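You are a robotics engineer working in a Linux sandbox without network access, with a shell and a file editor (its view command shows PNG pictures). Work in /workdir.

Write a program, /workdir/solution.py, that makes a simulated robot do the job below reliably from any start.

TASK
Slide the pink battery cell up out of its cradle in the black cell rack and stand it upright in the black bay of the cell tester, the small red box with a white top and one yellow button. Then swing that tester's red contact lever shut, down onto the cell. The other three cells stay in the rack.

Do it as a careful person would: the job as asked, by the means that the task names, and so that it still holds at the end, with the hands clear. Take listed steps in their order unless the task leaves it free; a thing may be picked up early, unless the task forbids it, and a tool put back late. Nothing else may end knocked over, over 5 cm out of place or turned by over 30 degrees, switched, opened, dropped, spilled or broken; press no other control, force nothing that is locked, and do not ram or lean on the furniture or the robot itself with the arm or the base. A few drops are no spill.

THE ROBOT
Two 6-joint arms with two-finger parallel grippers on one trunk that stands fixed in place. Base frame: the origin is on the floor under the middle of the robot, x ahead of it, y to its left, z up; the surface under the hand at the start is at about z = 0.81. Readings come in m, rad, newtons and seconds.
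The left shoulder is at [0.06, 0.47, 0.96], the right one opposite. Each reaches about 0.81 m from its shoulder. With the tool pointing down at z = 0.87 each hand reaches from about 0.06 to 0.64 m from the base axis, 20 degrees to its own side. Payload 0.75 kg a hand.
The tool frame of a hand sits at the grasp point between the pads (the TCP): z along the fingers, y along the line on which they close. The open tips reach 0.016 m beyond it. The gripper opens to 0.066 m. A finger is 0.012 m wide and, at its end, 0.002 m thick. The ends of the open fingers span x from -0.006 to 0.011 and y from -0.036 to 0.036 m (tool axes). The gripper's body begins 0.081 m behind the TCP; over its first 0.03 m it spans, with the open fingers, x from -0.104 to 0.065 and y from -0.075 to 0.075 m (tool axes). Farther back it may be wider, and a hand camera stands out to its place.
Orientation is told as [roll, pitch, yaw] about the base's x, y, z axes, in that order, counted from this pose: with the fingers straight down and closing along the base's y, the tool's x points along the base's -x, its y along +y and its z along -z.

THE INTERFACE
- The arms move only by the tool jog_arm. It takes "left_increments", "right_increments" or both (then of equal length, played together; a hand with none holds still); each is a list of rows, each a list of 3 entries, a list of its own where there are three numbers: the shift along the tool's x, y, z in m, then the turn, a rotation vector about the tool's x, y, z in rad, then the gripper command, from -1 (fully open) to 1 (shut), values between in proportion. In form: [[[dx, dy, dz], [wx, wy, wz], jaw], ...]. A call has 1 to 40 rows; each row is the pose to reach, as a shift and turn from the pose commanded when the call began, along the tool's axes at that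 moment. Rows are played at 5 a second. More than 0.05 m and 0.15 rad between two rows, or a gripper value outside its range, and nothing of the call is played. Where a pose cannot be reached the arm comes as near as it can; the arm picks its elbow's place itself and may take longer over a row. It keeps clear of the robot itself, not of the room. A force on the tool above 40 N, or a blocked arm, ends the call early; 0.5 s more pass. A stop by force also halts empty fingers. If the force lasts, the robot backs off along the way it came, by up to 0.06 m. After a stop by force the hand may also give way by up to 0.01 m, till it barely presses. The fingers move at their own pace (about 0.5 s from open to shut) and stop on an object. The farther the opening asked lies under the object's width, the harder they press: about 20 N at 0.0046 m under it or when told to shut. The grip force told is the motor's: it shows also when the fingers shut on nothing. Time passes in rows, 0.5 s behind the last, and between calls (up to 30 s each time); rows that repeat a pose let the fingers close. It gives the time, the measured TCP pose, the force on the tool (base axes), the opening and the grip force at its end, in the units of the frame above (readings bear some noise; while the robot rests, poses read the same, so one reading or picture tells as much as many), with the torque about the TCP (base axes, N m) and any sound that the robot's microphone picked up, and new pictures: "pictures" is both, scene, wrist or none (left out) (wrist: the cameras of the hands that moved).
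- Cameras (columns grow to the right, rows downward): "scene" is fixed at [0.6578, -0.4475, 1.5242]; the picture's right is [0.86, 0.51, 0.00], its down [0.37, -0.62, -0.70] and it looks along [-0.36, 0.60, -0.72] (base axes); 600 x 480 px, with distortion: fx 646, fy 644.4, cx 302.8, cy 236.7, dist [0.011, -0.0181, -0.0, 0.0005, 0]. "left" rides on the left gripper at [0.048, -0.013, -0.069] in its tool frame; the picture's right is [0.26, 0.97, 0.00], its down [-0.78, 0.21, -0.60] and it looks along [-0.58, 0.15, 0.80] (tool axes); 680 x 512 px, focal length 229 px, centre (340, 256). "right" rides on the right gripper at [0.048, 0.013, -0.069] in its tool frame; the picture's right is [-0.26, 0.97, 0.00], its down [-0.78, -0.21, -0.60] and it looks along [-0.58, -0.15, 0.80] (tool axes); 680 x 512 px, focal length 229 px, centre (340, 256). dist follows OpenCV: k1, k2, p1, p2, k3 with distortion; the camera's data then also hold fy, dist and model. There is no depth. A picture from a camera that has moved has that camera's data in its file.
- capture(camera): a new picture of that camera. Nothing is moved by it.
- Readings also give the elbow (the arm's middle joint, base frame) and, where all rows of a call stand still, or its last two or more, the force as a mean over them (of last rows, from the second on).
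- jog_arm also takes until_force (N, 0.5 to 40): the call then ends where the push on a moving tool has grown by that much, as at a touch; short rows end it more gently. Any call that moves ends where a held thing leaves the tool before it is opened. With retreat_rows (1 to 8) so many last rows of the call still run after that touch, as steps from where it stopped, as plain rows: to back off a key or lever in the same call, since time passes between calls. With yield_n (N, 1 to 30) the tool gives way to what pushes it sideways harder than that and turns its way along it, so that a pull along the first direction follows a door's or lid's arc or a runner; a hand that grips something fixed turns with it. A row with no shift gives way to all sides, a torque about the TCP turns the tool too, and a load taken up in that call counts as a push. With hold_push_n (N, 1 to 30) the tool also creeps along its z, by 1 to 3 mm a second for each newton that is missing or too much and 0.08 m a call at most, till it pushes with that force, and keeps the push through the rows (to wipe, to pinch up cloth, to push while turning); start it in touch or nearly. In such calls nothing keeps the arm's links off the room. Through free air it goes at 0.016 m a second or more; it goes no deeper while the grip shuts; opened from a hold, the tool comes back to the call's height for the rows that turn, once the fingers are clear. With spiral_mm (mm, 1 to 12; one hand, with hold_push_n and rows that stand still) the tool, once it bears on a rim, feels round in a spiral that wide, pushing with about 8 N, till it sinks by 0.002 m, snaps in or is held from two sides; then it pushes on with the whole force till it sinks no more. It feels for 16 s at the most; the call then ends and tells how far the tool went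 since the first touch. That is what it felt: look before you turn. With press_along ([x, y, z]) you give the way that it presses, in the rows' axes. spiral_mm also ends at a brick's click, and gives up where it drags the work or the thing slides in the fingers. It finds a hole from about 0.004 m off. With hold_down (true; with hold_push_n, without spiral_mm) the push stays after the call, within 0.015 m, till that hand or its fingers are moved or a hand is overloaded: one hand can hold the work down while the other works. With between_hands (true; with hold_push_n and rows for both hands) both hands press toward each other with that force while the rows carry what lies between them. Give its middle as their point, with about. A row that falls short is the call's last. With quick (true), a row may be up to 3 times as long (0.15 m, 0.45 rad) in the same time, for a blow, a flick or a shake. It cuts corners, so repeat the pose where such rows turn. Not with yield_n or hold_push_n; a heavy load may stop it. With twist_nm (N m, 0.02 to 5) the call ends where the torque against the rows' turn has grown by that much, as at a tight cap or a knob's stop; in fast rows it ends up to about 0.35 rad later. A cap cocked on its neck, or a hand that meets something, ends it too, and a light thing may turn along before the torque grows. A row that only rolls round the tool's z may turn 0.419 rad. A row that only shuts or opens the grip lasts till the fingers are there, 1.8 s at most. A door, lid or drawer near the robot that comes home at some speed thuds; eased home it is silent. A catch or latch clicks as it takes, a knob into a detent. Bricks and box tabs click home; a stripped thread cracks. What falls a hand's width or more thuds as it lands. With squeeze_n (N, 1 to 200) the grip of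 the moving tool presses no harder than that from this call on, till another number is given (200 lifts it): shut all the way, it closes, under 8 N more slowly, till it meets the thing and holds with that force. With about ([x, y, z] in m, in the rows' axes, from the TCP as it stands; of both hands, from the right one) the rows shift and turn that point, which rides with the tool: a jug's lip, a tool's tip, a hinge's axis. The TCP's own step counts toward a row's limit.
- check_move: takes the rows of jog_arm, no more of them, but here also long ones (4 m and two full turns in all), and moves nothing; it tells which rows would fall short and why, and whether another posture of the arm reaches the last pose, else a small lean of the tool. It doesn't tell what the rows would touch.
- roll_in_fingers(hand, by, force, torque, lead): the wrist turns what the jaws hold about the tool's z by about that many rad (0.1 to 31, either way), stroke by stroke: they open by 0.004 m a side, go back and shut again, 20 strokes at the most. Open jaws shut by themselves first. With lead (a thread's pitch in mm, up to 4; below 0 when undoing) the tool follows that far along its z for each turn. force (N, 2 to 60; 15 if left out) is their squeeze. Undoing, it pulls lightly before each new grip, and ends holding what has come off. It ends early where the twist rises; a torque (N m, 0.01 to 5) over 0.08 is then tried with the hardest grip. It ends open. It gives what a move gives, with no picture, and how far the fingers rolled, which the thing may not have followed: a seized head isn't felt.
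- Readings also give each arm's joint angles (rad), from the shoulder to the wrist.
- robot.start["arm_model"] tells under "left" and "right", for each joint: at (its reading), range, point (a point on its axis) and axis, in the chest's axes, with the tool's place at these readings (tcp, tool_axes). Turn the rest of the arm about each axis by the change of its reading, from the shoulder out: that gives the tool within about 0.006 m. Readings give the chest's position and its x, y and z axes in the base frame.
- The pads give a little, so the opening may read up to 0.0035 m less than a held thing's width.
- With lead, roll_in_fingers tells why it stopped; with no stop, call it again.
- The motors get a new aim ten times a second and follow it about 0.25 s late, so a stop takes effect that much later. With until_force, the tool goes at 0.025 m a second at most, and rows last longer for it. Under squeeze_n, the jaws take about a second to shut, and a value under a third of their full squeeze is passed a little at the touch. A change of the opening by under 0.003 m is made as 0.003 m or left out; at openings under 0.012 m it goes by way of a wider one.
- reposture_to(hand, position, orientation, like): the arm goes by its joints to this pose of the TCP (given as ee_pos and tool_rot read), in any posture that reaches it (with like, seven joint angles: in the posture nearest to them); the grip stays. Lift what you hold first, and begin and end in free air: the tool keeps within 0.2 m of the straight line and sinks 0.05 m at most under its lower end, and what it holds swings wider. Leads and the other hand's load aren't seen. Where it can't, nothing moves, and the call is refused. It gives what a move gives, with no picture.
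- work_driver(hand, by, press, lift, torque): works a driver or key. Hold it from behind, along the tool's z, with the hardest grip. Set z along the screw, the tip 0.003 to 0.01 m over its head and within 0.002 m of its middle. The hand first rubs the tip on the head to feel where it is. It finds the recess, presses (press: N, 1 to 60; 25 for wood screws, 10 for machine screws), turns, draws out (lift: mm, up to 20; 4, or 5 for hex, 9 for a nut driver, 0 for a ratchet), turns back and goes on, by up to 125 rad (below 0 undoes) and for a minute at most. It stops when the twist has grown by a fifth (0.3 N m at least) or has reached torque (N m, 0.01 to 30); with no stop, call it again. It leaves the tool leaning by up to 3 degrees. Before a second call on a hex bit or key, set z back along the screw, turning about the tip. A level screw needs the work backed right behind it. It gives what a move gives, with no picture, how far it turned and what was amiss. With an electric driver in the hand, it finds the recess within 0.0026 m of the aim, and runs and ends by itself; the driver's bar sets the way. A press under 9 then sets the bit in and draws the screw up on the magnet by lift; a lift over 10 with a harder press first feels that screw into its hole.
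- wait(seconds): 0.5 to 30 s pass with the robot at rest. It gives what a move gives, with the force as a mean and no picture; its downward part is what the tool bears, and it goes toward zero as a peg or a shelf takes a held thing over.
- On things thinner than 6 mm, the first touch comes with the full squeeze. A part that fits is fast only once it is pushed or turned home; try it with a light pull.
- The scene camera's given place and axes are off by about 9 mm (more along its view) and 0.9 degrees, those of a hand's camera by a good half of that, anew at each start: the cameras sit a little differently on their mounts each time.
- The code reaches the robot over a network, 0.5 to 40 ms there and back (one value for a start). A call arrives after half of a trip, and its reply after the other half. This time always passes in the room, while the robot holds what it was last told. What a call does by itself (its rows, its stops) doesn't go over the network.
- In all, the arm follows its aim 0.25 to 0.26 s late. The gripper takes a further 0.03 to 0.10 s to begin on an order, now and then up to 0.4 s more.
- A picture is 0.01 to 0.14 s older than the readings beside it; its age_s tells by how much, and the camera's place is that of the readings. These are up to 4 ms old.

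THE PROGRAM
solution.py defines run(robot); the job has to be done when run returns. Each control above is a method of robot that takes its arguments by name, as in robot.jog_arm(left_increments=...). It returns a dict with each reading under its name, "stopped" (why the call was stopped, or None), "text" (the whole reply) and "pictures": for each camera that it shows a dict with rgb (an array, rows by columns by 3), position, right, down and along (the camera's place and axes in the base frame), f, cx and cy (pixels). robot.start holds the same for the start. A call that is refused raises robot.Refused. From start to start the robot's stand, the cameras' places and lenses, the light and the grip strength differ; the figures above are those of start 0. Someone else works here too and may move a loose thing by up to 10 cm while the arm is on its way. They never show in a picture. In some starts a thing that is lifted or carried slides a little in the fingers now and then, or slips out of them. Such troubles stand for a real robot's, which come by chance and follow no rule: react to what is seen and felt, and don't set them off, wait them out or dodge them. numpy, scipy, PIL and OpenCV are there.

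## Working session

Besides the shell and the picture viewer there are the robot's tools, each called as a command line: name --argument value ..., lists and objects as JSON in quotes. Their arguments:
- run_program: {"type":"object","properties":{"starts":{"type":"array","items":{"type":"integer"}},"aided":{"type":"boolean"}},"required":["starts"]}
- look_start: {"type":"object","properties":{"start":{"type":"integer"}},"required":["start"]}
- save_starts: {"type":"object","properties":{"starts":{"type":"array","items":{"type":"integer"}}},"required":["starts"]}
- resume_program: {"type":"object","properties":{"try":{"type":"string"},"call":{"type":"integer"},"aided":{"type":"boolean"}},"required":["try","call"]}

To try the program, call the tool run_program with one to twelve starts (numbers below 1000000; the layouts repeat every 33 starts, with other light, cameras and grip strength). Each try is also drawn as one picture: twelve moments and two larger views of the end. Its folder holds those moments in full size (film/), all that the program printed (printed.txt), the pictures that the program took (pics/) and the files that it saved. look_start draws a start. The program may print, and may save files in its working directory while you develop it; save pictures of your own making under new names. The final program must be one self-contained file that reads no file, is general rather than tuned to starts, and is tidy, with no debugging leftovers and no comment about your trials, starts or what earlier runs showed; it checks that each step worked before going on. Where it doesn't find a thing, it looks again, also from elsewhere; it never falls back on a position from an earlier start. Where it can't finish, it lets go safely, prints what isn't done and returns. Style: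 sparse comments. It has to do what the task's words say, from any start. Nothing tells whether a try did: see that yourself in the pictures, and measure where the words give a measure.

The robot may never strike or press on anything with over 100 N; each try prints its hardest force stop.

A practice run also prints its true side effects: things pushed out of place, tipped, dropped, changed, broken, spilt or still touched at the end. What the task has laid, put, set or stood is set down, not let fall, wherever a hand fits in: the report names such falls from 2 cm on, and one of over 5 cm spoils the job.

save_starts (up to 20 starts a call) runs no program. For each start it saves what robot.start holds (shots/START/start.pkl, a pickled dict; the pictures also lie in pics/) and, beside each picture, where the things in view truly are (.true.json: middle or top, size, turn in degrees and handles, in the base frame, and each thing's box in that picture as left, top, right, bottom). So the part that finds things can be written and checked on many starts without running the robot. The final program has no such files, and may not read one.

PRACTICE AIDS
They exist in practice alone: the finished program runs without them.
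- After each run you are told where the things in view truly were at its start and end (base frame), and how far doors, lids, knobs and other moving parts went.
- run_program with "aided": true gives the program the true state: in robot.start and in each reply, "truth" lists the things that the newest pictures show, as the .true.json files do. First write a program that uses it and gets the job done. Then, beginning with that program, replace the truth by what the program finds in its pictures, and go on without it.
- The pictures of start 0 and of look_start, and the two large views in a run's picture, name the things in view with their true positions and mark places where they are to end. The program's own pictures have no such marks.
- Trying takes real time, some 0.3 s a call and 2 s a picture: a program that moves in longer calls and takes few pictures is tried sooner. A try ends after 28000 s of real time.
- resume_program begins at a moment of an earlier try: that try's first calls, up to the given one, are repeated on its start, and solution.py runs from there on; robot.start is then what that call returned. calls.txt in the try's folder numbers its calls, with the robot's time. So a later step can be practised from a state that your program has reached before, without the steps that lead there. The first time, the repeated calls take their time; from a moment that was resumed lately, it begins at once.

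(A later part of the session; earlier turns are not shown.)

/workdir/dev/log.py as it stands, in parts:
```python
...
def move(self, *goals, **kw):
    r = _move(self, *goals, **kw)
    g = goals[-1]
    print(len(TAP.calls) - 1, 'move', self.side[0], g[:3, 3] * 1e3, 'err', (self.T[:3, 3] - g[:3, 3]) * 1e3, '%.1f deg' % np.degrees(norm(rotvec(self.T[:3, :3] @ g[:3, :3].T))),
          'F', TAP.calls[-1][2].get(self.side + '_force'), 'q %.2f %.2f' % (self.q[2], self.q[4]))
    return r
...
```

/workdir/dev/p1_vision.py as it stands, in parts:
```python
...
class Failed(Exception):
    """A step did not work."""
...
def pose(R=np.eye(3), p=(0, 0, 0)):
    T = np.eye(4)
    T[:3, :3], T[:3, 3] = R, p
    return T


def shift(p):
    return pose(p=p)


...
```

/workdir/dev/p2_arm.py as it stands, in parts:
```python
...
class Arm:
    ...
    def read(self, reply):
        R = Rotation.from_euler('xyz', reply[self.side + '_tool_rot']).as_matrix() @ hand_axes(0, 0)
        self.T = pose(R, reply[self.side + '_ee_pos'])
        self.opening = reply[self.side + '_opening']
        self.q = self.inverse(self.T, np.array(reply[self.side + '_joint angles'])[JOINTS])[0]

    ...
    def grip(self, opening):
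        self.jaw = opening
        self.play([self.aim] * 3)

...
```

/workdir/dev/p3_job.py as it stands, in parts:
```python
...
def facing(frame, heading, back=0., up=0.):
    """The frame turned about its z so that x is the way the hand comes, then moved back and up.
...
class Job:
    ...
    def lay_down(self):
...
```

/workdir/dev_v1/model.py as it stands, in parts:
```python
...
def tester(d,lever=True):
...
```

```bash
cd /workdir && cat dev/p3_job.py; cat dev/log.py; cat dev/res.py
```

```text
# ---------------------------------------------------------------- stances

PINCH, FINGERTIP = np.array([.003, 0, .008]), np.array([.004, 0, .011])
GRIP_HEIGHT, BAY_DEPTH = .034, BAY_RIM - BAY[2]
APPROACH_OPENING, GRASP_OPENING, RELEASE_OPENING = .04, .031, .025
HEADINGS, ROLLS = np.arange(-40, 41, 4), np.arange(-15, 16, 5)
PITCHES, STEEP_PITCHES = (54, 58, 62, 66, 70), (80, 90, 100, 110, 120)
# A grip that costs more than this at the bay is changed first: the cell is laid down and taken anew.
REGRIP = 4


def upright(cell):
    return cell[2, 2] > .7


def facing(frame, heading, back=0., up=0.):
    """The frame turned about its z so that x is the way the hand comes, then moved back and up.

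    The hand comes level to an upright frame and from above to one that lies.
    """
    z = frame[:3, 2]
    y = np.cross(z, [1, 0, 0] if upright(frame) else -UP)
    R = np.c_[np.cross(y, z) / norm(y), y / norm(y), z] @ turn(np.radians(heading) * UP)
    return pose(R, frame[:3, 3]) @ shift([-back, 0, up])


def hand_on(pitch, point=PINCH, height=GRIP_HEIGHT):
    """The tool's pose in an upright frame, with that point of the tool at that height."""
    R = hand_axes(0, pitch)
    return pose(R, height * UP - R @ point)


def lever_push(angle, gap=0.):
    """Where the fingertip lies on the lever's back, in the tester's frame."""
    return shift(apply(lever_frame(angle), np.array([0, -.035, LEVER_BACK + .0065 + gap])))


@functools.lru_cache
def hand_planes(opening):
    parts = [s.points for s in finger_model(opening)] + [box(-.104, .065, -.075, .075, -.14, -.081)]
    return [ConvexHull(points).equations for points in parts]


def crowding(T, opening, obstacles):
    """0 where the hand has room, 1 where it all but touches something."""
    local = apply(inv(T), obstacles)
    gap = min((local @ E[:, :3].T + E[:, 3]).max(1).min() for E in hand_planes(opening))
    return max(.006 - gap, 0) / .005


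def best_heading(arm, frames, hand, opening, obstacles):
    """Cost and heading of the easiest stance that puts the hand so on each of the frames."""
    headings = HEADINGS if upright(frames[0]) else ROLLS

    def cost(heading):
        poses = [facing(frame, heading) @ hand for frame in frames]
        strain = max(map(arm.strain, poses))
        room = max(crowding(T, opening, obstacles) for T in poses) if strain < np.inf else 0
        return strain ** 2 + room ** 2 + .25 * (heading / headings[-1]) ** 2
    return min((cost(heading), heading) for heading in headings)


# ---------------------------------------------------------------- the job

class Job:
    def __init__(self, robot):
        self.robot = robot
        self.arms = [Arm(robot, 'left'), Arm(robot, 'right')]
        self.tester, self.rack, self.loose = Tester(), Rack(), LooseCell()
        self.arm = None
        self.held = None
        self.low = False

    @property
    def cell(self):
        return self.arm.T @ self.held

    # ---- looking

    def scene(self):
        return View(self.robot.capture(camera='scene')['pictures']['scene'])

    def look(self):
        """A picture from the working hand. It also tells how the cell sits in the fingers."""
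        view = self.arm.look()
        if self.held is not None:
            slide = slide_of(view, self.cell)
            if slide is None or self.arm.opening < CELL_RADIUS:
                self.held = None
                raise Failed('the cell left the fingers')
            self.held = self.held @ shift(slide * UP)
            if not any(norm(miss) < .012 and height < .002 for miss, height in map(self.foot_over, (self.tester, self.rack))):
                T, share = fit(view, [cell_solid()], self.cell, [.004, .001, .002, .02, .08, .001])
                if share > FOUND:
                    self.held = inv(self.arm.T) @ T
            view.hide([cell_solid()], self.cell)
        return view

    def foot_over(self, holder):
        """The held cell's foot from the middle of the holder's mouth: sideways, and its height."""
        up, offset = holder.mouth[:3, 2], self.cell[:3, 3] - holder.mouth[:3, 3]
        return offset - (offset @ up) * up, offset @ up

    def overlook(self, arm, spot):
        self.use(arm)
        if self.held is None:
            arm.jaw = APPROACH_OPENING
        stances = [facing(shift(spot * FLAT + (DESK + .045) * UP), -heading * arm.outward, .1, .14) @ hand_on(pitch, height=0)
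                   for pitch in (36, 44, 52) for heading in (8, 20, 32, 44)]
        arm.travel(min(stances, key=lambda T: max(arm.strain(T), .6)))
        return self.look()

    def views(self):
        """Pictures from ever more places."""
        yield self.scene()
        for y in (.1, -.1, .35, -.35):
            yield self.overlook(self.arms[y < 0], np.array([.5, y, 0]))
            self.park(self.arm)
            yield self.scene()

    def survey(self):
        missing = [self.tester, self.rack]
        for arm in self.arms:
            arm.look()
        for view in self.views():
            missing = [thing for thing in missing if not thing.find(view)]
            if not missing:
                return
        raise Failed(f'the {missing[0].name} was not found')

    def find_cell(self):
        """What holds the pink cell now: the tester, the rack or nothing."""
        for view in self.views():
            if self.tester.find(view) and self.tester.holds_cell(view):
                return self.tester
            for source in (self.rack, self.loose):
                if source.find(view):
                    return source
        raise Lost('the pink cell was not found')

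    # ---- planning

    def obstacles(self):
        console = [[CONSOLE, y, DESK + z] for y in np.arange(-.5, .5, .04) for z in np.arange(.01, .25, .04)]
        return np.vstack([self.tester.obstacles(), self.rack.obstacles(), console])

    def bay_stance(self, arm, hand):
        pitch = angle_between(hand[:3, 2], -UP)
        if not 40 < pitch < 79:
            return np.inf, 0
        frames = [self.tester.mouth, self.tester.T @ shift(BAY)]
        return best_heading(arm, frames, hand, 2 * CELL_RADIUS - .002, self.obstacles())

    def plan_pick(self, cell):
        """The arm, its pose on the cell and its heading that suit both the cell's place and the bay best."""
        plans, obstacles = [], self.obstacles()
        for arm in self.arms:
            for pitch in PITCHES + (() if upright(cell) else STEEP_PITCHES):
                hand = hand_on(pitch)
                cost, heading = best_heading(arm, [cell], hand, GRASP_OPENING, obstacles)
                cost += 1.5 * min(self.bay_stance(arm, hand)[0], REGRIP) + ((pitch - 60) / 60) ** 2 + .4 * (arm is not self.arm)
                plans.append((cost, arm, hand, heading))
        cost, *plan = min(plans, key=lambda p: p[0])
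        if np.isinf(cost):
            raise Lost('the pink cell is out of reach')
        return plan

    def plan_rest(self):
        """A free place for the held cell to lie, from which an arm can take it well for the bay."""
        hand, obstacles = hand_on(66), self.obstacles()
        onward = [(arm, self.bay_stance(arm, hand)[0]) for arm in self.arms]

        def cost(cell):
            def stance(arm, hand):
                return arm.strain(cell @ hand) ** 2 + crowding(cell @ hand, .05, obstacles) ** 2
            return (stance(self.arm, inv(self.held)) + min(stance(arm, hand) + bay for arm, bay in onward)
                    + norm(cell[:3, 3] - self.cell[:3, 3]))
        return min((facing(pose(turn(a * UP), [.42, y, DESK + CELL_RADIUS]) @ LooseCell.LYING, 0)
                    for y in np.linspace(-.18, .18, 7) for a in np.radians(np.arange(0, 360, 30))), key=cost)

    # ---- moving

    def park(self, arm):
        if arm.T[1, 3] * arm.outward < .34 or arm.T[0, 3] > .38:
            if arm.T[2, 3] < .98:
                arm.move(shift((.99 - arm.T[2, 3]) * UP - .02 * arm.T[:3, 2] * FLAT) @ arm.T)
            arm.travel(pose(hand_axes(0, 25), [.32, .38 * arm.outward, 1.07]))

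    def use(self, arm):
        if arm is not self.arm:
            self.park(self.arms[arm is self.arms[0]])
            self.arm = arm

    def back_off(self):
        """Get clear of whatever the hand was at."""
        arm = self.arm
        if self.held is not None and arm.opening < CELL_RADIUS:
            self.held = None
        if self.low:
            rise = .03 * UP if self.held is not None else np.zeros(3)
            if self.held is None and arm.jaw < RELEASE_OPENING:
                arm.grip(RELEASE_OPENING)
            arm.move(shift(rise) @ arm.T, shift(rise - .06 * arm.T[:3, 2]) @ arm.T, pace=.01, free=False)
            self.low = False

    def close_in(self, thing, stages):
        """Go to each stance in turn and place the thing anew from there. A stage is (stance, leeway)."""
        self.low = True
        for stance, leeway in stages:
            self.arm.go(*stance(), within=leeway / 3, pace=.006 + leeway / 3)
            if thing.follow(self.look()) > leeway:
                raise Failed(f'the {thing.name} is not where it was')

    def pick(self, source):
        arm = self.plan_pick(source.cell)[0]
        view = self.overlook(arm, apply(source.cell, GRIP_HEIGHT * UP))
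        self.tester.follow(view)
        if source is self.loose:
            self.rack.follow(view)
        if not source.find(view):
            raise Failed(f'the {source.name} is not where it was')
        arm, hand, heading = self.plan_pick(source.cell)
        print(arm.side, heading, round(angle_between(hand[:3, 2], -UP)))
        if arm is not self.arm:
            source.follow(self.overlook(arm, apply(source.cell, GRIP_HEIGHT * UP)))

        def at(back=0., up=0.):
            return facing(source.cell, heading, back, up) @ hand

        if not upright(source.cell):
            arm.travel(at(.13))
        self.close_in(source, [(lambda: [at(.065, .05 * upright(source.cell))], .04)])
        arm.jaw = GRASP_OPENING
        self.close_in(source, [(lambda: [at(.03)], .012), (lambda: [at(.002)], .007)])
        arm.go(at(), within=.0018, pace=.008)
        arm.grip(0)
        if not .013 < arm.opening < .021:
            raise Failed('the fingers missed the cell')
        self.held = inv(hand)
        self.rack.solids = rack_model(self.rack.others)
        if source is self.rack:
            self.draw_out()
        else:
            arm.move(shift(.04 * UP) @ arm.T, pace=.008, free=False)
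            self.look()
            arm.move(shift(.08 * UP) @ arm.T)
            self.low = False

    def draw_out(self):
        """Slide the cell up till its foot is clear of the cradle."""
        arm, rack = self.arm, self.rack
        for _ in range(3):
            rise = .011 - self.foot_over(rack)[1]
            arm.move(arm.T @ self.held @ shift(rise * UP) @ inv(self.held), pace=.005, free=False)
            self.look()
            height = self.foot_over(rack)[1]
            if height > .004:
                return
            if height < -.003:
                arm.move(shift(-(CRADLE_RIM - SEATS[0][2] + height) * UP) @ arm.T, pace=.005, free=False)
                self.held = None
                break
        raise Failed('the cell slid in the fingers')

    def lay_down(self):
        arm, rest = self.arm, self.plan_rest()
        self.back_off()
        arm.move(shift(max(.98 - arm.T[2, 3], 0) * UP) @ arm.T)
        arm.travel(facing(rest, 0, .13) @ inv(self.held))
        self.look()
        self.low = True
        arm.move(facing(rest, 0, .025) @ inv(self.held), pace=.015)
        if not arm.lower(.06):
            raise Failed('the desk was not felt under the cell')
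        arm.nudge(.004 * UP)
        self.held = None
        arm.grip(GRASP_OPENING)
        self.back_off()

    def insert(self):
        """Carry the held cell to the bay and let go of it there. Tells whether it then stands in the bay."""
        arm, tester = self.arm, self.tester
        cost, heading = self.bay_stance(arm, inv(self.held))
        print('bay heading', heading, round(cost, 1))
        if cost > REGRIP:
            self.lay_down()
            return False

        def at(back=0., up=0.):
            return facing(tester.mouth, heading, back, up) @ inv(self.held)

        if self.low:
            way = [self.cell @ shift([-.045, 0, .004]) @ inv(self.held)]
        else:
            way = []
            if np.isinf(tester.follow(self.overlook(arm, tester.mouth[:3, 3]))):
                tester.find(self.scene())
        self.close_in(tester, [(lambda: way + [at(.06, .012)], .035), (lambda: [at(.025, .012), at(0, .007)], .008)])
        self.enter(at)
        height = self.foot_over(tester)[1]
        arm.move(shift(-(BAY_DEPTH + height + .001) * tester.mouth[:3, 2]) @ arm.T, pace=.004, free=False)
        self.look()
        if self.foot_over(tester)[1] > .007 - BAY_DEPTH:
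            raise Failed('the cell stuck in the bay')
        self.held = None
        arm.grip(RELEASE_OPENING)
        away = facing(tester.mouth, heading)[:3, 0]
        arm.move(shift(.006 * UP - .045 * away) @ arm.T, pace=.008, free=False)
        view = self.look()
        if tester.follow(view) < np.inf and tester.holds_cell(view):
            return True
        raise Failed('the cell did not stay in the bay')

    def enter(self, at):
        """Bring the cell's foot into the mouth of the bay: by sight, and by feel if it stays on the rim."""
        arm, tester = self.arm, self.tester
        up = tester.mouth[:3, 2]

        def inside():
            tester.follow(self.look())
            miss, height = self.foot_over(tester)
            print('   inside?', miss[:2] * 1e3, round(height * 1e3, 1))
            return norm(miss) < .006 and height < -.003

        for attempt in range(3):
            miss, height = self.foot_over(tester)
            if height < .003:
                arm.move(shift((.008 - height) * up) @ arm.T, pace=.004, free=False)
                arm.go(at(0, .007), within=.004, pace=.006)
                tester.follow(self.look())
            for _ in range(6):
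                miss, height = self.foot_over(tester)
                print('   foot', miss[:2] * 1e3, round(height * 1e3, 1))
                if np.abs(miss).max() < .0005:
                    break
                arm.nudge(np.clip(.006 - height, -.002, .003) * up - .8 * miss)
            miss, height = self.foot_over(tester)
            arm.move(shift(-(height + .007) * up - miss) @ arm.T, pace=.0025, free=False)
            if inside():
                return
            if attempt:
                arm.feel(-up)
                if inside():
                    return
        raise Failed('the cell did not enter the bay')

    def seat_cell(self):
        source, problem = self.rack, None
        for _ in range(8):
            try:
                if self.held is None:
                    source = source or self.find_cell()
                    if source is self.tester:
                        return
                    self.pick(source)
                if self.insert():
                    return
            except Lost:
                raise
            except Failed as setback:
                print('!', setback)
                problem = setback
                self.back_off()
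                if self.held is None:
                    self.park(self.arm)
            source = None
        raise problem or Failed('no good grip on the cell was found')

    def push_lever(self, press):
        tester, plans = self.tester, []
        for arm in self.arms:
            for pitch in PITCHES:
                hand = hand_on(pitch, FINGERTIP, 0)
                cost, heading = best_heading(arm, [tester.T @ lever_push(a) for a in (90, 0)], hand, 0, self.rack.obstacles())
                plans.append((cost + ((pitch - 60) / 30) ** 2 + .8 * (arm is not self.arm), arm, hand, heading))
        cost, arm, hand, heading = min(plans, key=lambda p: p[0])
        print('lever', arm.side, heading, round(angle_between(hand[:3, 2], -UP)), round(cost, 1))
        if arm is not self.arm or not self.low:
            self.back_off()
            if np.isinf(tester.follow(self.overlook(arm, tester.mouth[:3, 3]))):
                tester.find(self.scene())

        def at(angle, gap=0., back=0., up=0.):
            return facing(tester.T @ lever_push(angle, gap), heading, back, up) @ hand

        arm.jaw = 0
        self.close_in(tester, [(lambda: [at(95, .008, .05, -.02)], .03)])
        arm.go(at(95, .008, .02), at(95, .008), within=.003, pace=.01)
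        arm.move(*map(at, np.linspace(95, 0, 11)), pace=.006, free=False)
        arm.nudge(-press * UP)
        arm.move(at(0, .012), at(0, .012, .05), pace=.008, free=False)
        view = self.look()
        angle = tester.lever_angle(view) if tester.follow(view) < np.inf else None
        print('lever angle', angle)
        if angle is None or angle > 6:
            raise Failed('the lever is not seen shut')
        if not tester.holds_cell(view):
            raise Lost('the cell is no longer in the bay')

    def shut_lever(self):
        for press in (.007, .014, .022, .03):
            try:
                return self.push_lever(press)
            except Lost:
                raise
            except Failed as setback:
                print('!', setback)
                problem = setback
                self.back_off()
        raise problem

    def withdraw(self):
        if self.held is not None:
            self.lay_down()
        if self.arm:
            self.back_off()
            self.park(self.arm)


def run(robot):
    job = Job(robot)
    left_to_do = 'stand the pink cell in the bay and shut the lever'
    try:
        job.survey()
        job.seat_cell()
        left_to_do = 'shut the lever'
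        job.shut_lever()
        print('Done: the pink cell stands in the bay and the lever is shut.')
    except (Failed, robot.Refused) as problem:
        print(f'Not done: {left_to_do} ({problem}).')
    try:
        job.withdraw()
    except (Failed, robot.Refused) as problem:
        print(f'Not done: take the hand away ({problem}).')


# ---- development logging
import pickle, sys
np.set_printoptions(precision=1, suppress=True, linewidth=170)
LOG = []


def note(tag, view=None, **kw):
    LOG.append(dict(tag=tag, view=None if view is None else dict(T=view.T.copy(), n=view.n, hidden=np.packbits(view.hidden)), **kw))


class Tap:
    def __init__(self, robot):
        self._r, self.start, self.Refused = robot, robot.start, robot.Refused
        self.calls = [('start', {}, robot.start)]

    def __getattr__(self, name):
        def call(**kw):
            r = getattr(self._r, name)(**kw)
            for p in r.get('pictures', {}).values():
                p['n'] = len(self.calls)
            self.calls.append((name, kw, r))
            if r.get('stopped'):
                print('  STOP', len(self.calls) - 1, r['stopped'])
            for line in r['text'].split('\n'):
                if 'sound' in line.lower() or 'heard' in line.lower():
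                    print('  SOUND', len(self.calls) - 1, line)
                if 'since the first' in line:
                    print('  FEEL', len(self.calls) - 1, line[-30:])
            return r
        return call


_init = View.__init__
def _view(self, picture):
    _init(self, picture)
    self.n = picture.get('n', 0)
View.__init__ = _view

_run = run
def run(robot):
    global TAP
    TAP = Tap(robot)
    out, sys.stdout = sys.stdout, open('dev.txt', 'w')
    try:
        _run(TAP)
    finally:
        sys.stdout.close()
        sys.stdout = out
        print(*[l for l in open('dev.txt') if l.startswith(('Not done', 'Done', '!'))], end='')
        pickle.dump(dict(calls=TAP.calls, notes=LOG), open('log.pkl', 'wb'))


_fit = fit
def fit(view, solids, guess, doubt):
    T, share = _fit(view, solids, guess, doubt)
    if 'TAP' in globals() and sys._getframe(1).f_code.co_name not in ('locate', '<listcomp>'):
        note('fit', view, solids=[(s.points, s.colour, s.layer, s.traced) for s in solids], T=T, share=share, guess=guess, doubt=doubt)
        D = inv(guess) @ T
        print(view.n, 'fit', len(solids), '%.2f' % share, D[:3, 3] * 1e3, np.degrees(rotvec(D[:3, :3])))
    return T, share


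_move = Arm.move
def move(self, *goals, **kw):
    r = _move(self, *goals, **kw)
    g = goals[-1]
    print(len(TAP.calls) - 1, 'move', self.side[0], g[:3, 3] * 1e3, 'err', (self.T[:3, 3] - g[:3, 3]) * 1e3, '%.1f deg' % np.degrees(norm(rotvec(self.T[:3, :3] @ g[:3, :3].T))),
          'F', TAP.calls[-1][2].get(self.side + '_force'), 'q %.2f %.2f' % (self.q[2], self.q[4]))
    return r
Arm.move = move


_slide = slide_of
def slide_of(view, cell):
    s = _slide(view, cell)
    if s is None or abs(s) > .003:
        print('slide', view.n, None if s is None else round(s * 1e3, 1))
    return s
import sys,glob;sys.path.insert(0,'/workdir/dev')
from show import *
for d in sorted(glob.glob(f'/workdir/runs/{sys.argv[1]}*'),key=lambda d:int(d.split('start')[1])):
    try: L=pickle.load(open(d+'/log.pkl','rb'))
    except Exception: print(d,'no log');continue
    t=open(d+'/dev.txt').read().split('\n')
    ev=[' '.join(l.split())[:70] for l in t if l.strip().startswith(('STOP','SOUND','FEEL','Not done','left ','right ','bay head','lever ','!','inside','slide','end'))]
    last={};mv=[]
    for i,(n,k,r) in enumerate(L['calls']):
        for x in r.get('truth',[]):
            if x['name'] in('cell rack','cell tester','clamp meter'):
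                p=np.array(x['centre'])
                if x['name'] in last and norm(p-last[x['name']])>.0045: mv.append(f"{i}:{x['name']} {np.round((p-last[x['name']])*1e3)} yaw {x['yaw']}")
                last[x['name']]=p
    print(d.split('/')[-1],'|',' ; '.join(ev),'|',mv)
```

```bash
cd /workdir && python dev/res.py 014; ls runs | tail -20; cat dev/show.py; cat dev/t9.py; cat dev/tr.py
```

```text
014_start2 | left 0 70 ; bay heading -4 1.2 ; inside? [ 2.1 -1.2] -0.8 ; inside? [ 1.1 -3.2] -0.2 ; FEEL 39 uch: [0.001, -0.0033, -0.0034] ; inside? [ 4. -7.7] -1.7 ; inside? [-0.4 0.9] -20.5 ; lever left -12 66 0.2 ; lever angle 2 | []
014_start6 | right 16 70 ; bay heading 8 0.0 ; inside? [-0.4 -0. ] -6.2 ; lever right 4 62 0.0 ; lever angle 2 | []
014_start7 | left 0 70 ; bay heading 8 0.3 ; inside? [-1.4 0.2] -8.5 ; lever left -4 62 0.0 ; lever angle 2 | []
014_start9 | right 16 70 ; bay heading 12 0.0 ; inside? [-0.4 -0.5] -8.6 ; lever right 4 62 0.0 ; lever angle 1 | []
014_start10 | left 0 70 ; slide 16 -5.4 ; bay heading 0 0.2 ; inside? [ 1.3 -2.1] -0.1 ; inside? [-0.5 -0.7] -5.9 ; lever left -8 62 0.0 ; lever angle 2 | []
008_start2
009_start2
010_start2
010_start3
010_start4
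011_start2
012_start10
012_start11
012_start3
012_start5
012_start6
012_start7
012_start8
012_start9
013_start7
014_start10
014_start2
014_start6
014_start7
014_start9
import sys,pickle,numpy as np,cv2
sys.path.insert(0,'/workdir/dev')
from p1_vision import *
from sheet import sheet
def load(run):
    import glob
    return pickle.load(open(glob.glob(f'/workdir/runs/{run}*/log.pkl')[0],'rb'))
def pic(L,n):
    return list(L['calls'][n][2]['pictures'].values())[0]
def over(L,note,scale=1,crop=None):
    v=View(pic(L,note['view']['n']));v.T=note['view']['T']
    v.hidden=np.unpackbits(note['view']['hidden']).reshape(v.hidden.shape)>0
    im=np.uint8(v.rgb)
    if scale!=1: im=cv2.resize(im,None,fx=scale,fy=scale,interpolation=cv2.INTER_CUBIC)
    s=outline(v,[Solid(*a) for a in note['solids']],note['T'])
    if s is not None:
        for x in s[1]: cv2.circle(im,tuple(int(c) for c in np.round((x+.5)*scale-.5)),0 if scale<2 else 1,(0,255,0),-1)
    return im
if __name__=='__main__':
    L=load(sys.argv[1])
    caps=[i for i,c in enumerate(L['calls']) if c[0]=='capture']
    print(caps)
    ns=[int(a) for a in sys.argv[2].split(',')] if len(sys.argv)>2 and sys.argv[2]!='all' else caps
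    ims=[]
    for n in ns:
        im=pic(L,n)['rgb'].copy()
        for nt in L['notes']:
            if nt['view'] and nt['view']['n']==n and 'solids' in nt:
                o=over(L,nt);m=(o==[0,255,0]).all(2);im[m]=o[m]
        ims.append(im[:330,100:620] if len(sys.argv)<=3 else im)
    sheet(ims,'/tmp/s.png',cols=3,labels=ns)
import sys,pickle,json,time;sys.path.insert(0,'/workdir/dev')
from p1_vision import *
import p1_vision as P
np.set_printoptions(precision=1,suppress=True,linewidth=200)
def ty(i):
    for c in('scene','left','right'):
        for t in json.load(open(f'/workdir/shots/{i}/pics/000_{c}.true.json'))['things']:
            if t['name']=='cell tester':return t['centre'][1]
for i in range(33):
    s=pickle.load(open(f'/workdir/shots/{i}/start.pkl','rb'));t0=time.time();line='%d'%i
    for c in('scene','left','right'):
        v=View(s['pictures'][c]);line+=' |'+c[0]
        if c!='scene':
            T=pose(Rotation.from_euler('xyz',s[c+'_tool_rot']).as_matrix()@np.diag([-1,1,-1]),s[c+'_ee_pos'])
            T2,sh=fit(v,finger_model(.066),T,[.005]*3+[.006]*3);line+=' f%.2f'%sh
            v.T=T@inv(T2)@v.T;v.hide(finger_model(.066),T)
        for th,p in((Tester(),[.57,ty(i),.81]),(Rack(),[.55,ty(i)+.18,.81])):
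            if th.find(v):
                line+=' %s %d %d %.2f'%(th.name[0],norm(th.T[:3,3]-p)*1e3,np.degrees(np.arctan2(th.T[1,0],th.T[0,0])),refine(v,th.solids,th.T,th.T,ROUGH,(2,))[1])
                if th.name[0]=='r':line+=' '+''.join(map(str,th.cells))
            else: line+=' -'
    print(line,'%.1fs'%(time.time()-t0))
import sys;sys.path.insert(0,'/workdir/dev')
from show import *
np.set_printoptions(precision=1,suppress=True,linewidth=200)
L=load(sys.argv[1])
for i,(name,kw,rep) in enumerate(L['calls']):
    if name=='capture' and 'truth' in rep:
        t=rep['truth'];o=str(i)
        cells=[x for x in t if x['name']=='battery cell']
        if cells:
            c=min(cells,key=lambda x:min(np.hypot(x['centre'][0]-y['centre'][0],x['centre'][1]-y['centre'][1]) if y is not x else 9 for y in cells)*0-(x['centre'][2]>.852)*9+(x is not cells[0]))
            o+=' cell %s yaw %s tilt %s'%(c['centre'],c['yaw'],c['tilt'])
        for x in t:
            if x['name'] in('cell rack','cell tester'):o+=' %s %s %s'%(x['name'][5:],x['centre'],x['yaw'])
            if x['name'].endswith('contact lever'):o+=' lever %s'%x['now']
        N=[n for n in L['notes'] if n['view'] and n['view']['n']==i]
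        c=[n for n in N if len(n['solids'])==1];b=[n for n in N if len(n['solids'])==13]
        if c and b:
            D=inv(b[0]['T']@shift(BAY))@c[0]['T'];o+=' | foot %s mid %s'%(D[:3,3]*1e3,apply(D,np.array([0,0,.03225]))*1e3)
        print(o)
```

```bash
cd /workdir && cat > dev/testbed.py <<'EOF'


# ---- development test-bed: put the cell down once on the way to the bay
MODE = 'lay'
_insert = Job.insert
def insert(self):
    if not getattr(self, 'tested', 0):
        self.tested = 1
        rng = np.random.default_rng(int(abs(self.robot.start['left_ee_pos'][0] * 1e4 + self.robot.start['right_ee_pos'][1] * 1e5)))
        if MODE == 'lay':
            self.lay_down()
            return False
        t = rng.uniform(.15, .9)
        goal = facing(self.tester.mouth, 0, .06, .012) @ inv(self.held)
        first = self.cell @ shift([-.045, 0, .004]) @ inv(self.held)
        T = pose(first[:3, :3], first[:3, 3] * (1 - t) + goal[:3, 3] * t)
        self.arm.move(first, T)
        self.arm.grip(.03)
        self.arm.grip(0)
        raise Failed('test drop')
    return _insert(self)
Job.insert = insert
EOF
cat > build.sh <<'EOF'
cd /workdir && cat dev/p1_vision.py dev/p2_arm.py dev/p3_job.py $( [ "$1" = final ] || echo dev/log.py ) $( [ "$1" = test ] && echo dev/testbed.py ) > solution.py && python3 -c "import ast;ast.parse(open('solution.py').read())"
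EOF
sh build.sh test; tail -5 solution.py
```

```text
        self.arm.grip(.03)
        self.arm.grip(0)
        raise Failed('test drop')
    return _insert(self)
Job.insert = insert
```

run_program --starts '[3,4]' --aided true

```text
start 3: the program ran to its end; ended at 121 s after 79 calls; force stops 0; side effects: none; picture: runs/015_start3/film.png
truly, at the start (base frame, m): battery cell middle [0.522, 0.08, 0.849], turned -90.0 degrees; cell tester bay top [0.535, -0.072, 0.841], turned -90.0 degrees; cell tester bay contact lever middle [0.535, -0.041, 0.93], turned to 95.0 degrees (shut 0.0, open 95.0); battery cell middle [0.522, 0.126, 0.849], turned -90.0 degrees; battery cell middle [0.522, 0.034, 0.849], turned -90.0 degrees; battery cell middle [0.578, 0.126, 0.849], turned -90.0 degrees; cell rack middle [0.55, 0.08, 0.823], turned -90.0 degrees; cell tester test button middle [0.54, -0.132, 0.843], slid to -0.0 (shut 0.0, open 0.003); second power console voltage knob middle [0.691, 0.22, 0.925], turned to -0.0 degrees (shut 0.0, open 228.0); second desk left drawer middle [0.482, 0.26, 0.691], slid to 0.0 (shut 0.0, open 0.32); cell tester middle [0.57, -0.1, 0.862], turned -90.0 degrees; clamp meter second range knob middle [0.525, -0.365, 0.854], turned to 0.0 degrees (shut 0.0, open 150.0); clamp meter middle [0.526, -0.367, 0.827], turned -168.0 degrees
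truly, at the end (base frame, m): battery cell middle [0.535, -0.071, 0.873], turned -114.0 degrees; cell tester bay top [0.535, -0.072, 0.841], turned -90.0 degrees; cell tester bay contact lever middle [0.535, -0.065, 0.91], turned to 0.7 degrees (shut 0.0, open 95.0); clamp meter second range knob middle [0.525, -0.365, 0.854], turned to 0.0 degrees (shut 0.0, open 150.0); clamp meter middle [0.526, -0.367, 0.827], turned -168.0 degrees; second clamp meter jaw trigger middle [0.56, -0.411, 0.827], turned to -0.0 degrees (shut 0.0, open 28.0); battery cell middle [0.522, 0.125, 0.849], turned -90.0 degrees; second power console direct voltage knob middle [0.691, -0.39, 0.93], turned to 0.0 degrees (shut 0.0, open 240.0); cell tester test button middle [0.54, -0.132, 0.843], slid to -0.0 (shut 0.0, open 0.003); second power console start button middle [0.695, 0.412, 0.89], slid to -0.0 (shut 0.0, open 0.003); second desk right drawer middle [0.482, -0.34, 0.691], slid to 0.0 (shut 0.0, open 0.32); second power console stop button middle [0.695, 0.47, 0.89], slid to -0.0 (shut 0.0, open 0.003); battery cell middle [0.578, 0.126, 0.849], turned -90.0 degrees; second desk left drawer middle [0.482, 0.26, 0.691], slid to 0.0 (shut 0.0, open 0.32); second power console voltage knob middle [0.691, 0.22, 0.925], turned to -0.0 degrees (shut 0.0, open 228.0)
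truly, parts that move: cell tester bay contact lever turns from 0 (shut) to 95 (open) degrees: 95 at the start, 0.6 to 95 on the way, 0.7 at the end; cell tester test button slides from 0 (shut) to 3 (open) mm: -0 at the start, -0 to -0 on the way, -0 at the end; second power console voltage knob turns from 0 (shut) to 228 (open) degrees: -0 at the start, -0 to -0 on the way, -0 at the end; second desk left drawer slides from 0 (shut) to 320 (open) mm: 0 at the start, 0 to 0 on the way, 0 at the end; clamp meter second range knob turns from 0 (shut) to 150 (open) degrees: 0 at the start, 0 to 0 on the way, 0 at the end; second power console start button slides from 0 (shut) to 3 (open) mm: -0 at the start, -0 to -0 on the way, -0 at the end; second power console stop button slides from 0 (shut) to 3 (open) mm: -0 at the start, -0 to -0 on the way, -0 at the end; second power console direct current switch turns from -7 (shut) to 7 (open) degrees: -7 at the start, -7 to -7 on the way, -7 at the end
Done: the pink cell stands in the bay and the lever is shut.

start 4: the program ran to its end; ended at 134 s after 94 calls; force stops 0; side effects: none; picture: runs/015_start4/film.png
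truly, at the start (base frame, m): battery cell middle [0.522, 0.18, 0.849], turned -90.0 degrees; cell tester bay top [0.535, 0.028, 0.841], turned -90.0 degrees; cell tester bay contact lever middle [0.535, 0.059, 0.93], turned to 95.0 degrees (shut 0.0, open 95.0); battery cell middle [0.522, 0.226, 0.849], turned -90.0 degrees; battery cell middle [0.522, 0.134, 0.849], turned -90.0 degrees; battery cell middle [0.578, 0.226, 0.849], turned -90.0 degrees; cell rack middle [0.55, 0.18, 0.823], turned -90.0 degrees; cell tester test button middle [0.54, -0.032, 0.843], slid to -0.0 (shut 0.0, open 0.003); second power console voltage knob middle [0.691, 0.32, 0.925], turned to -0.0 degrees (shut 0.0, open 228.0); cell tester middle [0.57, 0.0, 0.862], turned -90.0 degrees; clamp meter second range knob middle [0.525, -0.265, 0.854], turned to 0.0 degrees (shut 0.0, open 150.0); clamp meter middle [0.526, -0.267, 0.827], turned -168.0 degrees; second desk left drawer middle [0.482, 0.36, 0.691], slid to 0.0 (shut 0.0, open 0.32)
truly, at the end (base frame, m): battery cell middle [0.535, 0.026, 0.873], turned 93.0 degrees; cell tester bay top [0.535, 0.027, 0.841], turned -90.0 degrees; cell tester bay contact lever middle [0.535, 0.034, 0.911], turned to 0.8 degrees (shut 0.0, open 95.0); clamp meter second range knob middle [0.525, -0.265, 0.854], turned to 0.0 degrees (shut 0.0, open 150.0); battery cell middle [0.522, 0.226, 0.849], turned -90.0 degrees; clamp meter middle [0.526, -0.267, 0.827], turned -168.0 degrees; second clamp meter jaw trigger middle [0.56, -0.311, 0.827], turned to -0.0 degrees (shut 0.0, open 28.0); battery cell middle [0.578, 0.226, 0.849], turned -90.0 degrees; battery cell middle [0.522, 0.134, 0.849], turned -90.0 degrees; cell rack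 middle [0.55, 0.18, 0.823], turned -90.0 degrees; second power console voltage knob middle [0.691, 0.32, 0.925], turned to -0.0 degrees (shut 0.0, open 228.0); second power console direct voltage knob middle [0.691, -0.29, 0.93], turned to 0.0 degrees (shut 0.0, open 240.0); second desk right drawer middle [0.482, -0.24, 0.691], slid to 0.0 (shut 0.0, open 0.32); second power console start button middle [0.695, 0.512, 0.89], slid to -0.0 (shut 0.0, open 0.003)
truly, parts that move: cell tester bay contact lever turns from 0 (shut) to 95 (open) degrees: 95 at the start, 0.7 to 95 on the way, 0.8 at the end; cell tester test button slides from 0 (shut) to 3 (open) mm: -0 at the start, -0 to -0 on the way, -0 at the end; second power console voltage knob turns from 0 (shut) to 228 (open) degrees: -0 at the start, -0 to -0 on the way, -0 at the end; clamp meter second range knob turns from 0 (shut) to 150 (open) degrees: 0 at the start, 0 to 0 on the way, 0 at the end; second desk left drawer slides from 0 (shut) to 320 (open) mm: 0 at the start, 0 to 0 on the way, 0 at the end; second clamp meter jaw trigger turns from 0 (shut) to 28 (open) degrees: -0 at the start, -0 to -0 on the way, -0 at the end; second power console direct voltage knob turns from 0 (shut) to 240 (open) degrees: 0 at the start, 0 to 0 on the way, 0 at the end; second desk right drawer slides from 0 (shut) to 320 (open) mm: 0 at the start, 0 to 0 on the way, 0 at the end
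Done: the pink cell stands in the bay and the lever is shut.
```

```bash
cd /workdir && python dev/res.py 015; cat runs/015_start3/dev.txt | cut -c1-150 | sed -n 18,75p
```

```text
015_start3 | right 16 70 ; right 0 70 ; bay heading 8 0.0 ; inside? [-0.7 0.6] -8.5 ; lever right 8 62 0.0 ; lever angle 2 | []
015_start4 | left 0 70 ; left 5 70 ; bay heading 12 0.3 ; inside? [ 0.7 -3. ] -0.3 ; inside? [-1.2 -1. ] -6.2 ; lever left 0 62 0.0 ; lever angle 2 | []
19 move r [420.1 -66.1 956.3] err [ 1.  -2.   1.8] 0.6 deg F [-1.4, -1.1, -8.7] q 1.20 1.22
20 fit 1 0.94 [ 2.7 -0.5 -0.1] [-1.3 -4.7  0. ]
21 move r [419.8 -67.5 850.7] err [-0.7 -1.8 -0.4] 0.6 deg F [3.3, 3.0, 6.1] q 1.45 0.86
35 move r [419.7 -90.5 880.8] err [-0.8 -0.6 -0. ] 0.2 deg F [14.6, 14.0, -4.4] q 1.52 0.88
37 move r [ 333.3  -72.6 1003.2] err [-0.9  0.2  3.8] 0.8 deg F [0.9, -0.3, -9.3] q 1.62 1.05
38 fit 13 0.83 [-7.6  1.   7. ] [-0.1 -1.1  0.3]
38 fit 13 0.81 [ 5.9 -1.1 -0.9] [-0.5  1.  -0.6]
right 0 70
39 move r [427.  -76.2 956.9] err [-0.2 -1.2 -1.1] 0.3 deg F [-16.6, -13.4, -4.2] q 1.29 1.13
40 move r [427.  -72.7 892. ] err [ 0.1 -0.6 -1.6] 0.3 deg F [3.5, 1.6, 6.1] q 1.39 0.97
41 fit 1 0.85 [-0.2 -2.5  0.4] [-0.  -1.3 -2.5]
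42 move r [424.1 -69.9 857.7] err [-1.   0.4 -1.6] 0.2 deg F [4.5, 4.3, 5.4] q 1.43 0.88
43 fit 1 0.90 [-0.5 -0.5 -1.6] [ 0.  -1.1 -0. ]
44 move r [423.6 -68.3 828.3] err [0.6 0.6 1.3] 0.4 deg F [-11.5, -11.1, 3.7] q 1.44 0.83
45 fit 1 0.81 [-0.3  0.  -0.2] [-0.3 -0.8  0.1]
46 move r [423.7 -67.9 826.2] err [ 0.  -0.2  0.1] 0.2 deg F [-14.3, -13.4, 1.5] q 1.42 0.84
48 move r [423.8 -67.6 866.5] err [-0.3  0.1 -1.9] 0.5 deg F [-1.3, -0.4, -9.9] q 1.37 0.95
49 fit 1 0.84 [ 2.2 -0.   0.4] [-0.7 -2.4  0. ]
50 move r [423.5 -67.5 944.6] err [ 0.2 -0.2 -1.5] 0.5 deg F [-0.5, -0.8, -10.2] q 1.24 1.16
bay heading 8 0.0
51 move r [ 433.9  -84.1 1003.2] err [-0.  -0.3 -0. ] 0.2 deg F [12.6, 18.7, 2.4] q 1.43 0.98
52 fit 1 0.71 [0.1 0.2 0.5] [ 0.4 -1.3  0. ]
52 fit 13 0.94 [-0.1 -1.6 -1.3] [-0.3  0.5 -0.2]
53 move r [469.2 -80.6 916.1] err [-1.3  0.2 -0.1] 0.5 deg F [2.9, 2.9, 5.7] q 1.77 0.79
54 fit 1 0.87 [-2.1 -0.   1.6] [-0.   2.6 -0. ]
54 fit 13 0.88 [-3.   3.7 -2.2] [-0.1  0.6  0.2]
55 move r [526.9 -68.6 910.1] err [-0.4  1.2 -1.1] 0.2 deg F [-11.3, -12.6, 4.0] q 1.56 0.74
56 fit 1 0.94 [-0.3  0.1  2. ] [ 0.5  1.8 -0. ]
56 fit 13 0.84 [-0.1 -0.3 -0.2] [ 0.  -0.1 -0. ]
   foot [-0.6  1.5] 7.0
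   foot [0.9 0.1] 6.7
   foot [1.  0.5] 7.0
   foot [1.2 1. ] 7.0
   foot [1.3 1.4] 6.9
   foot [-0.3 -0.1] 4.2
62 move r [527.4 -69.3 895.1] err [-0.6  0.9 -0.7] 0.3 deg F [0.3, -0.6, 4.8] q 1.56 0.74
63 fit 13 0.83 [-0.2  0.4 -0.2] [-0.   0.2  0.1]
   inside? [-0.7  0.6] -8.5
64 move r [526.9 -68.4 879.9] err [-0.1  0.   1. ] 0.2 deg F [-0.7, -0.6, 5.0] q 1.57 0.74
67 move r [482.3 -74.7 886.6] err [ 0.3 -0.9  0.1] 0.3 deg F [10.5, 13.8, -8.8] q 1.72 0.81
68 fit 13 0.87 [-0.1  0.3  0.2] [ 0.1 -0.1  0.1]
lever right 8 62 0.0
69 move r [474.5 -26.4 930.8] err [0.2 0.3 0.4] 0.2 deg F [-8.8, -17.0, 1.9] q 1.47 0.80
70 fit 13 0.84 [ 0.8 -0.8  0.8] [-0.1 -0.2 -0.3]
71 move r [524.6 -19.8 951.8] err [ 0.9 -1.2 -0.4] 0.5 deg F [-12.9, -16.2, 1.7] q 1.27 0.76
72 move r [525.1 -75.8 928.6] err [0.2 0.  1.9] 0.4 deg F [2.2, 5.6, 5.9] q 1.55 0.67
74 move r [475.4 -82.8 940. ] err [ 0.1 -0.2  1. ] 0.3 deg F [11.5, 14.4, -5.7] q 1.71 0.73
75 fit 13 0.88 [-0.5 -0.4 -0.5] [0.  0.1 0. ]
lever angle 2
Done: the pink cell stands in the bay and the lever is shut.
77 move r [422.  -90.7 967.5] err [ 0.1 -0.4  1.6] 0.5 deg F [9.9, 14.5, -5.3] q 1.84 0.81
78 move r [404.5 -93.6 990. ] err [ 0.7 -0.5  3.4] 0.4 deg F [10.2, 16.1, -2.8] q 1.86 0.85
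79 move r [ 320. -380. 1070.] err [-1.6 -2.6  3.5] 1.4 deg F [1.8, 2.3, -9.3] q 2.11 1.19
```

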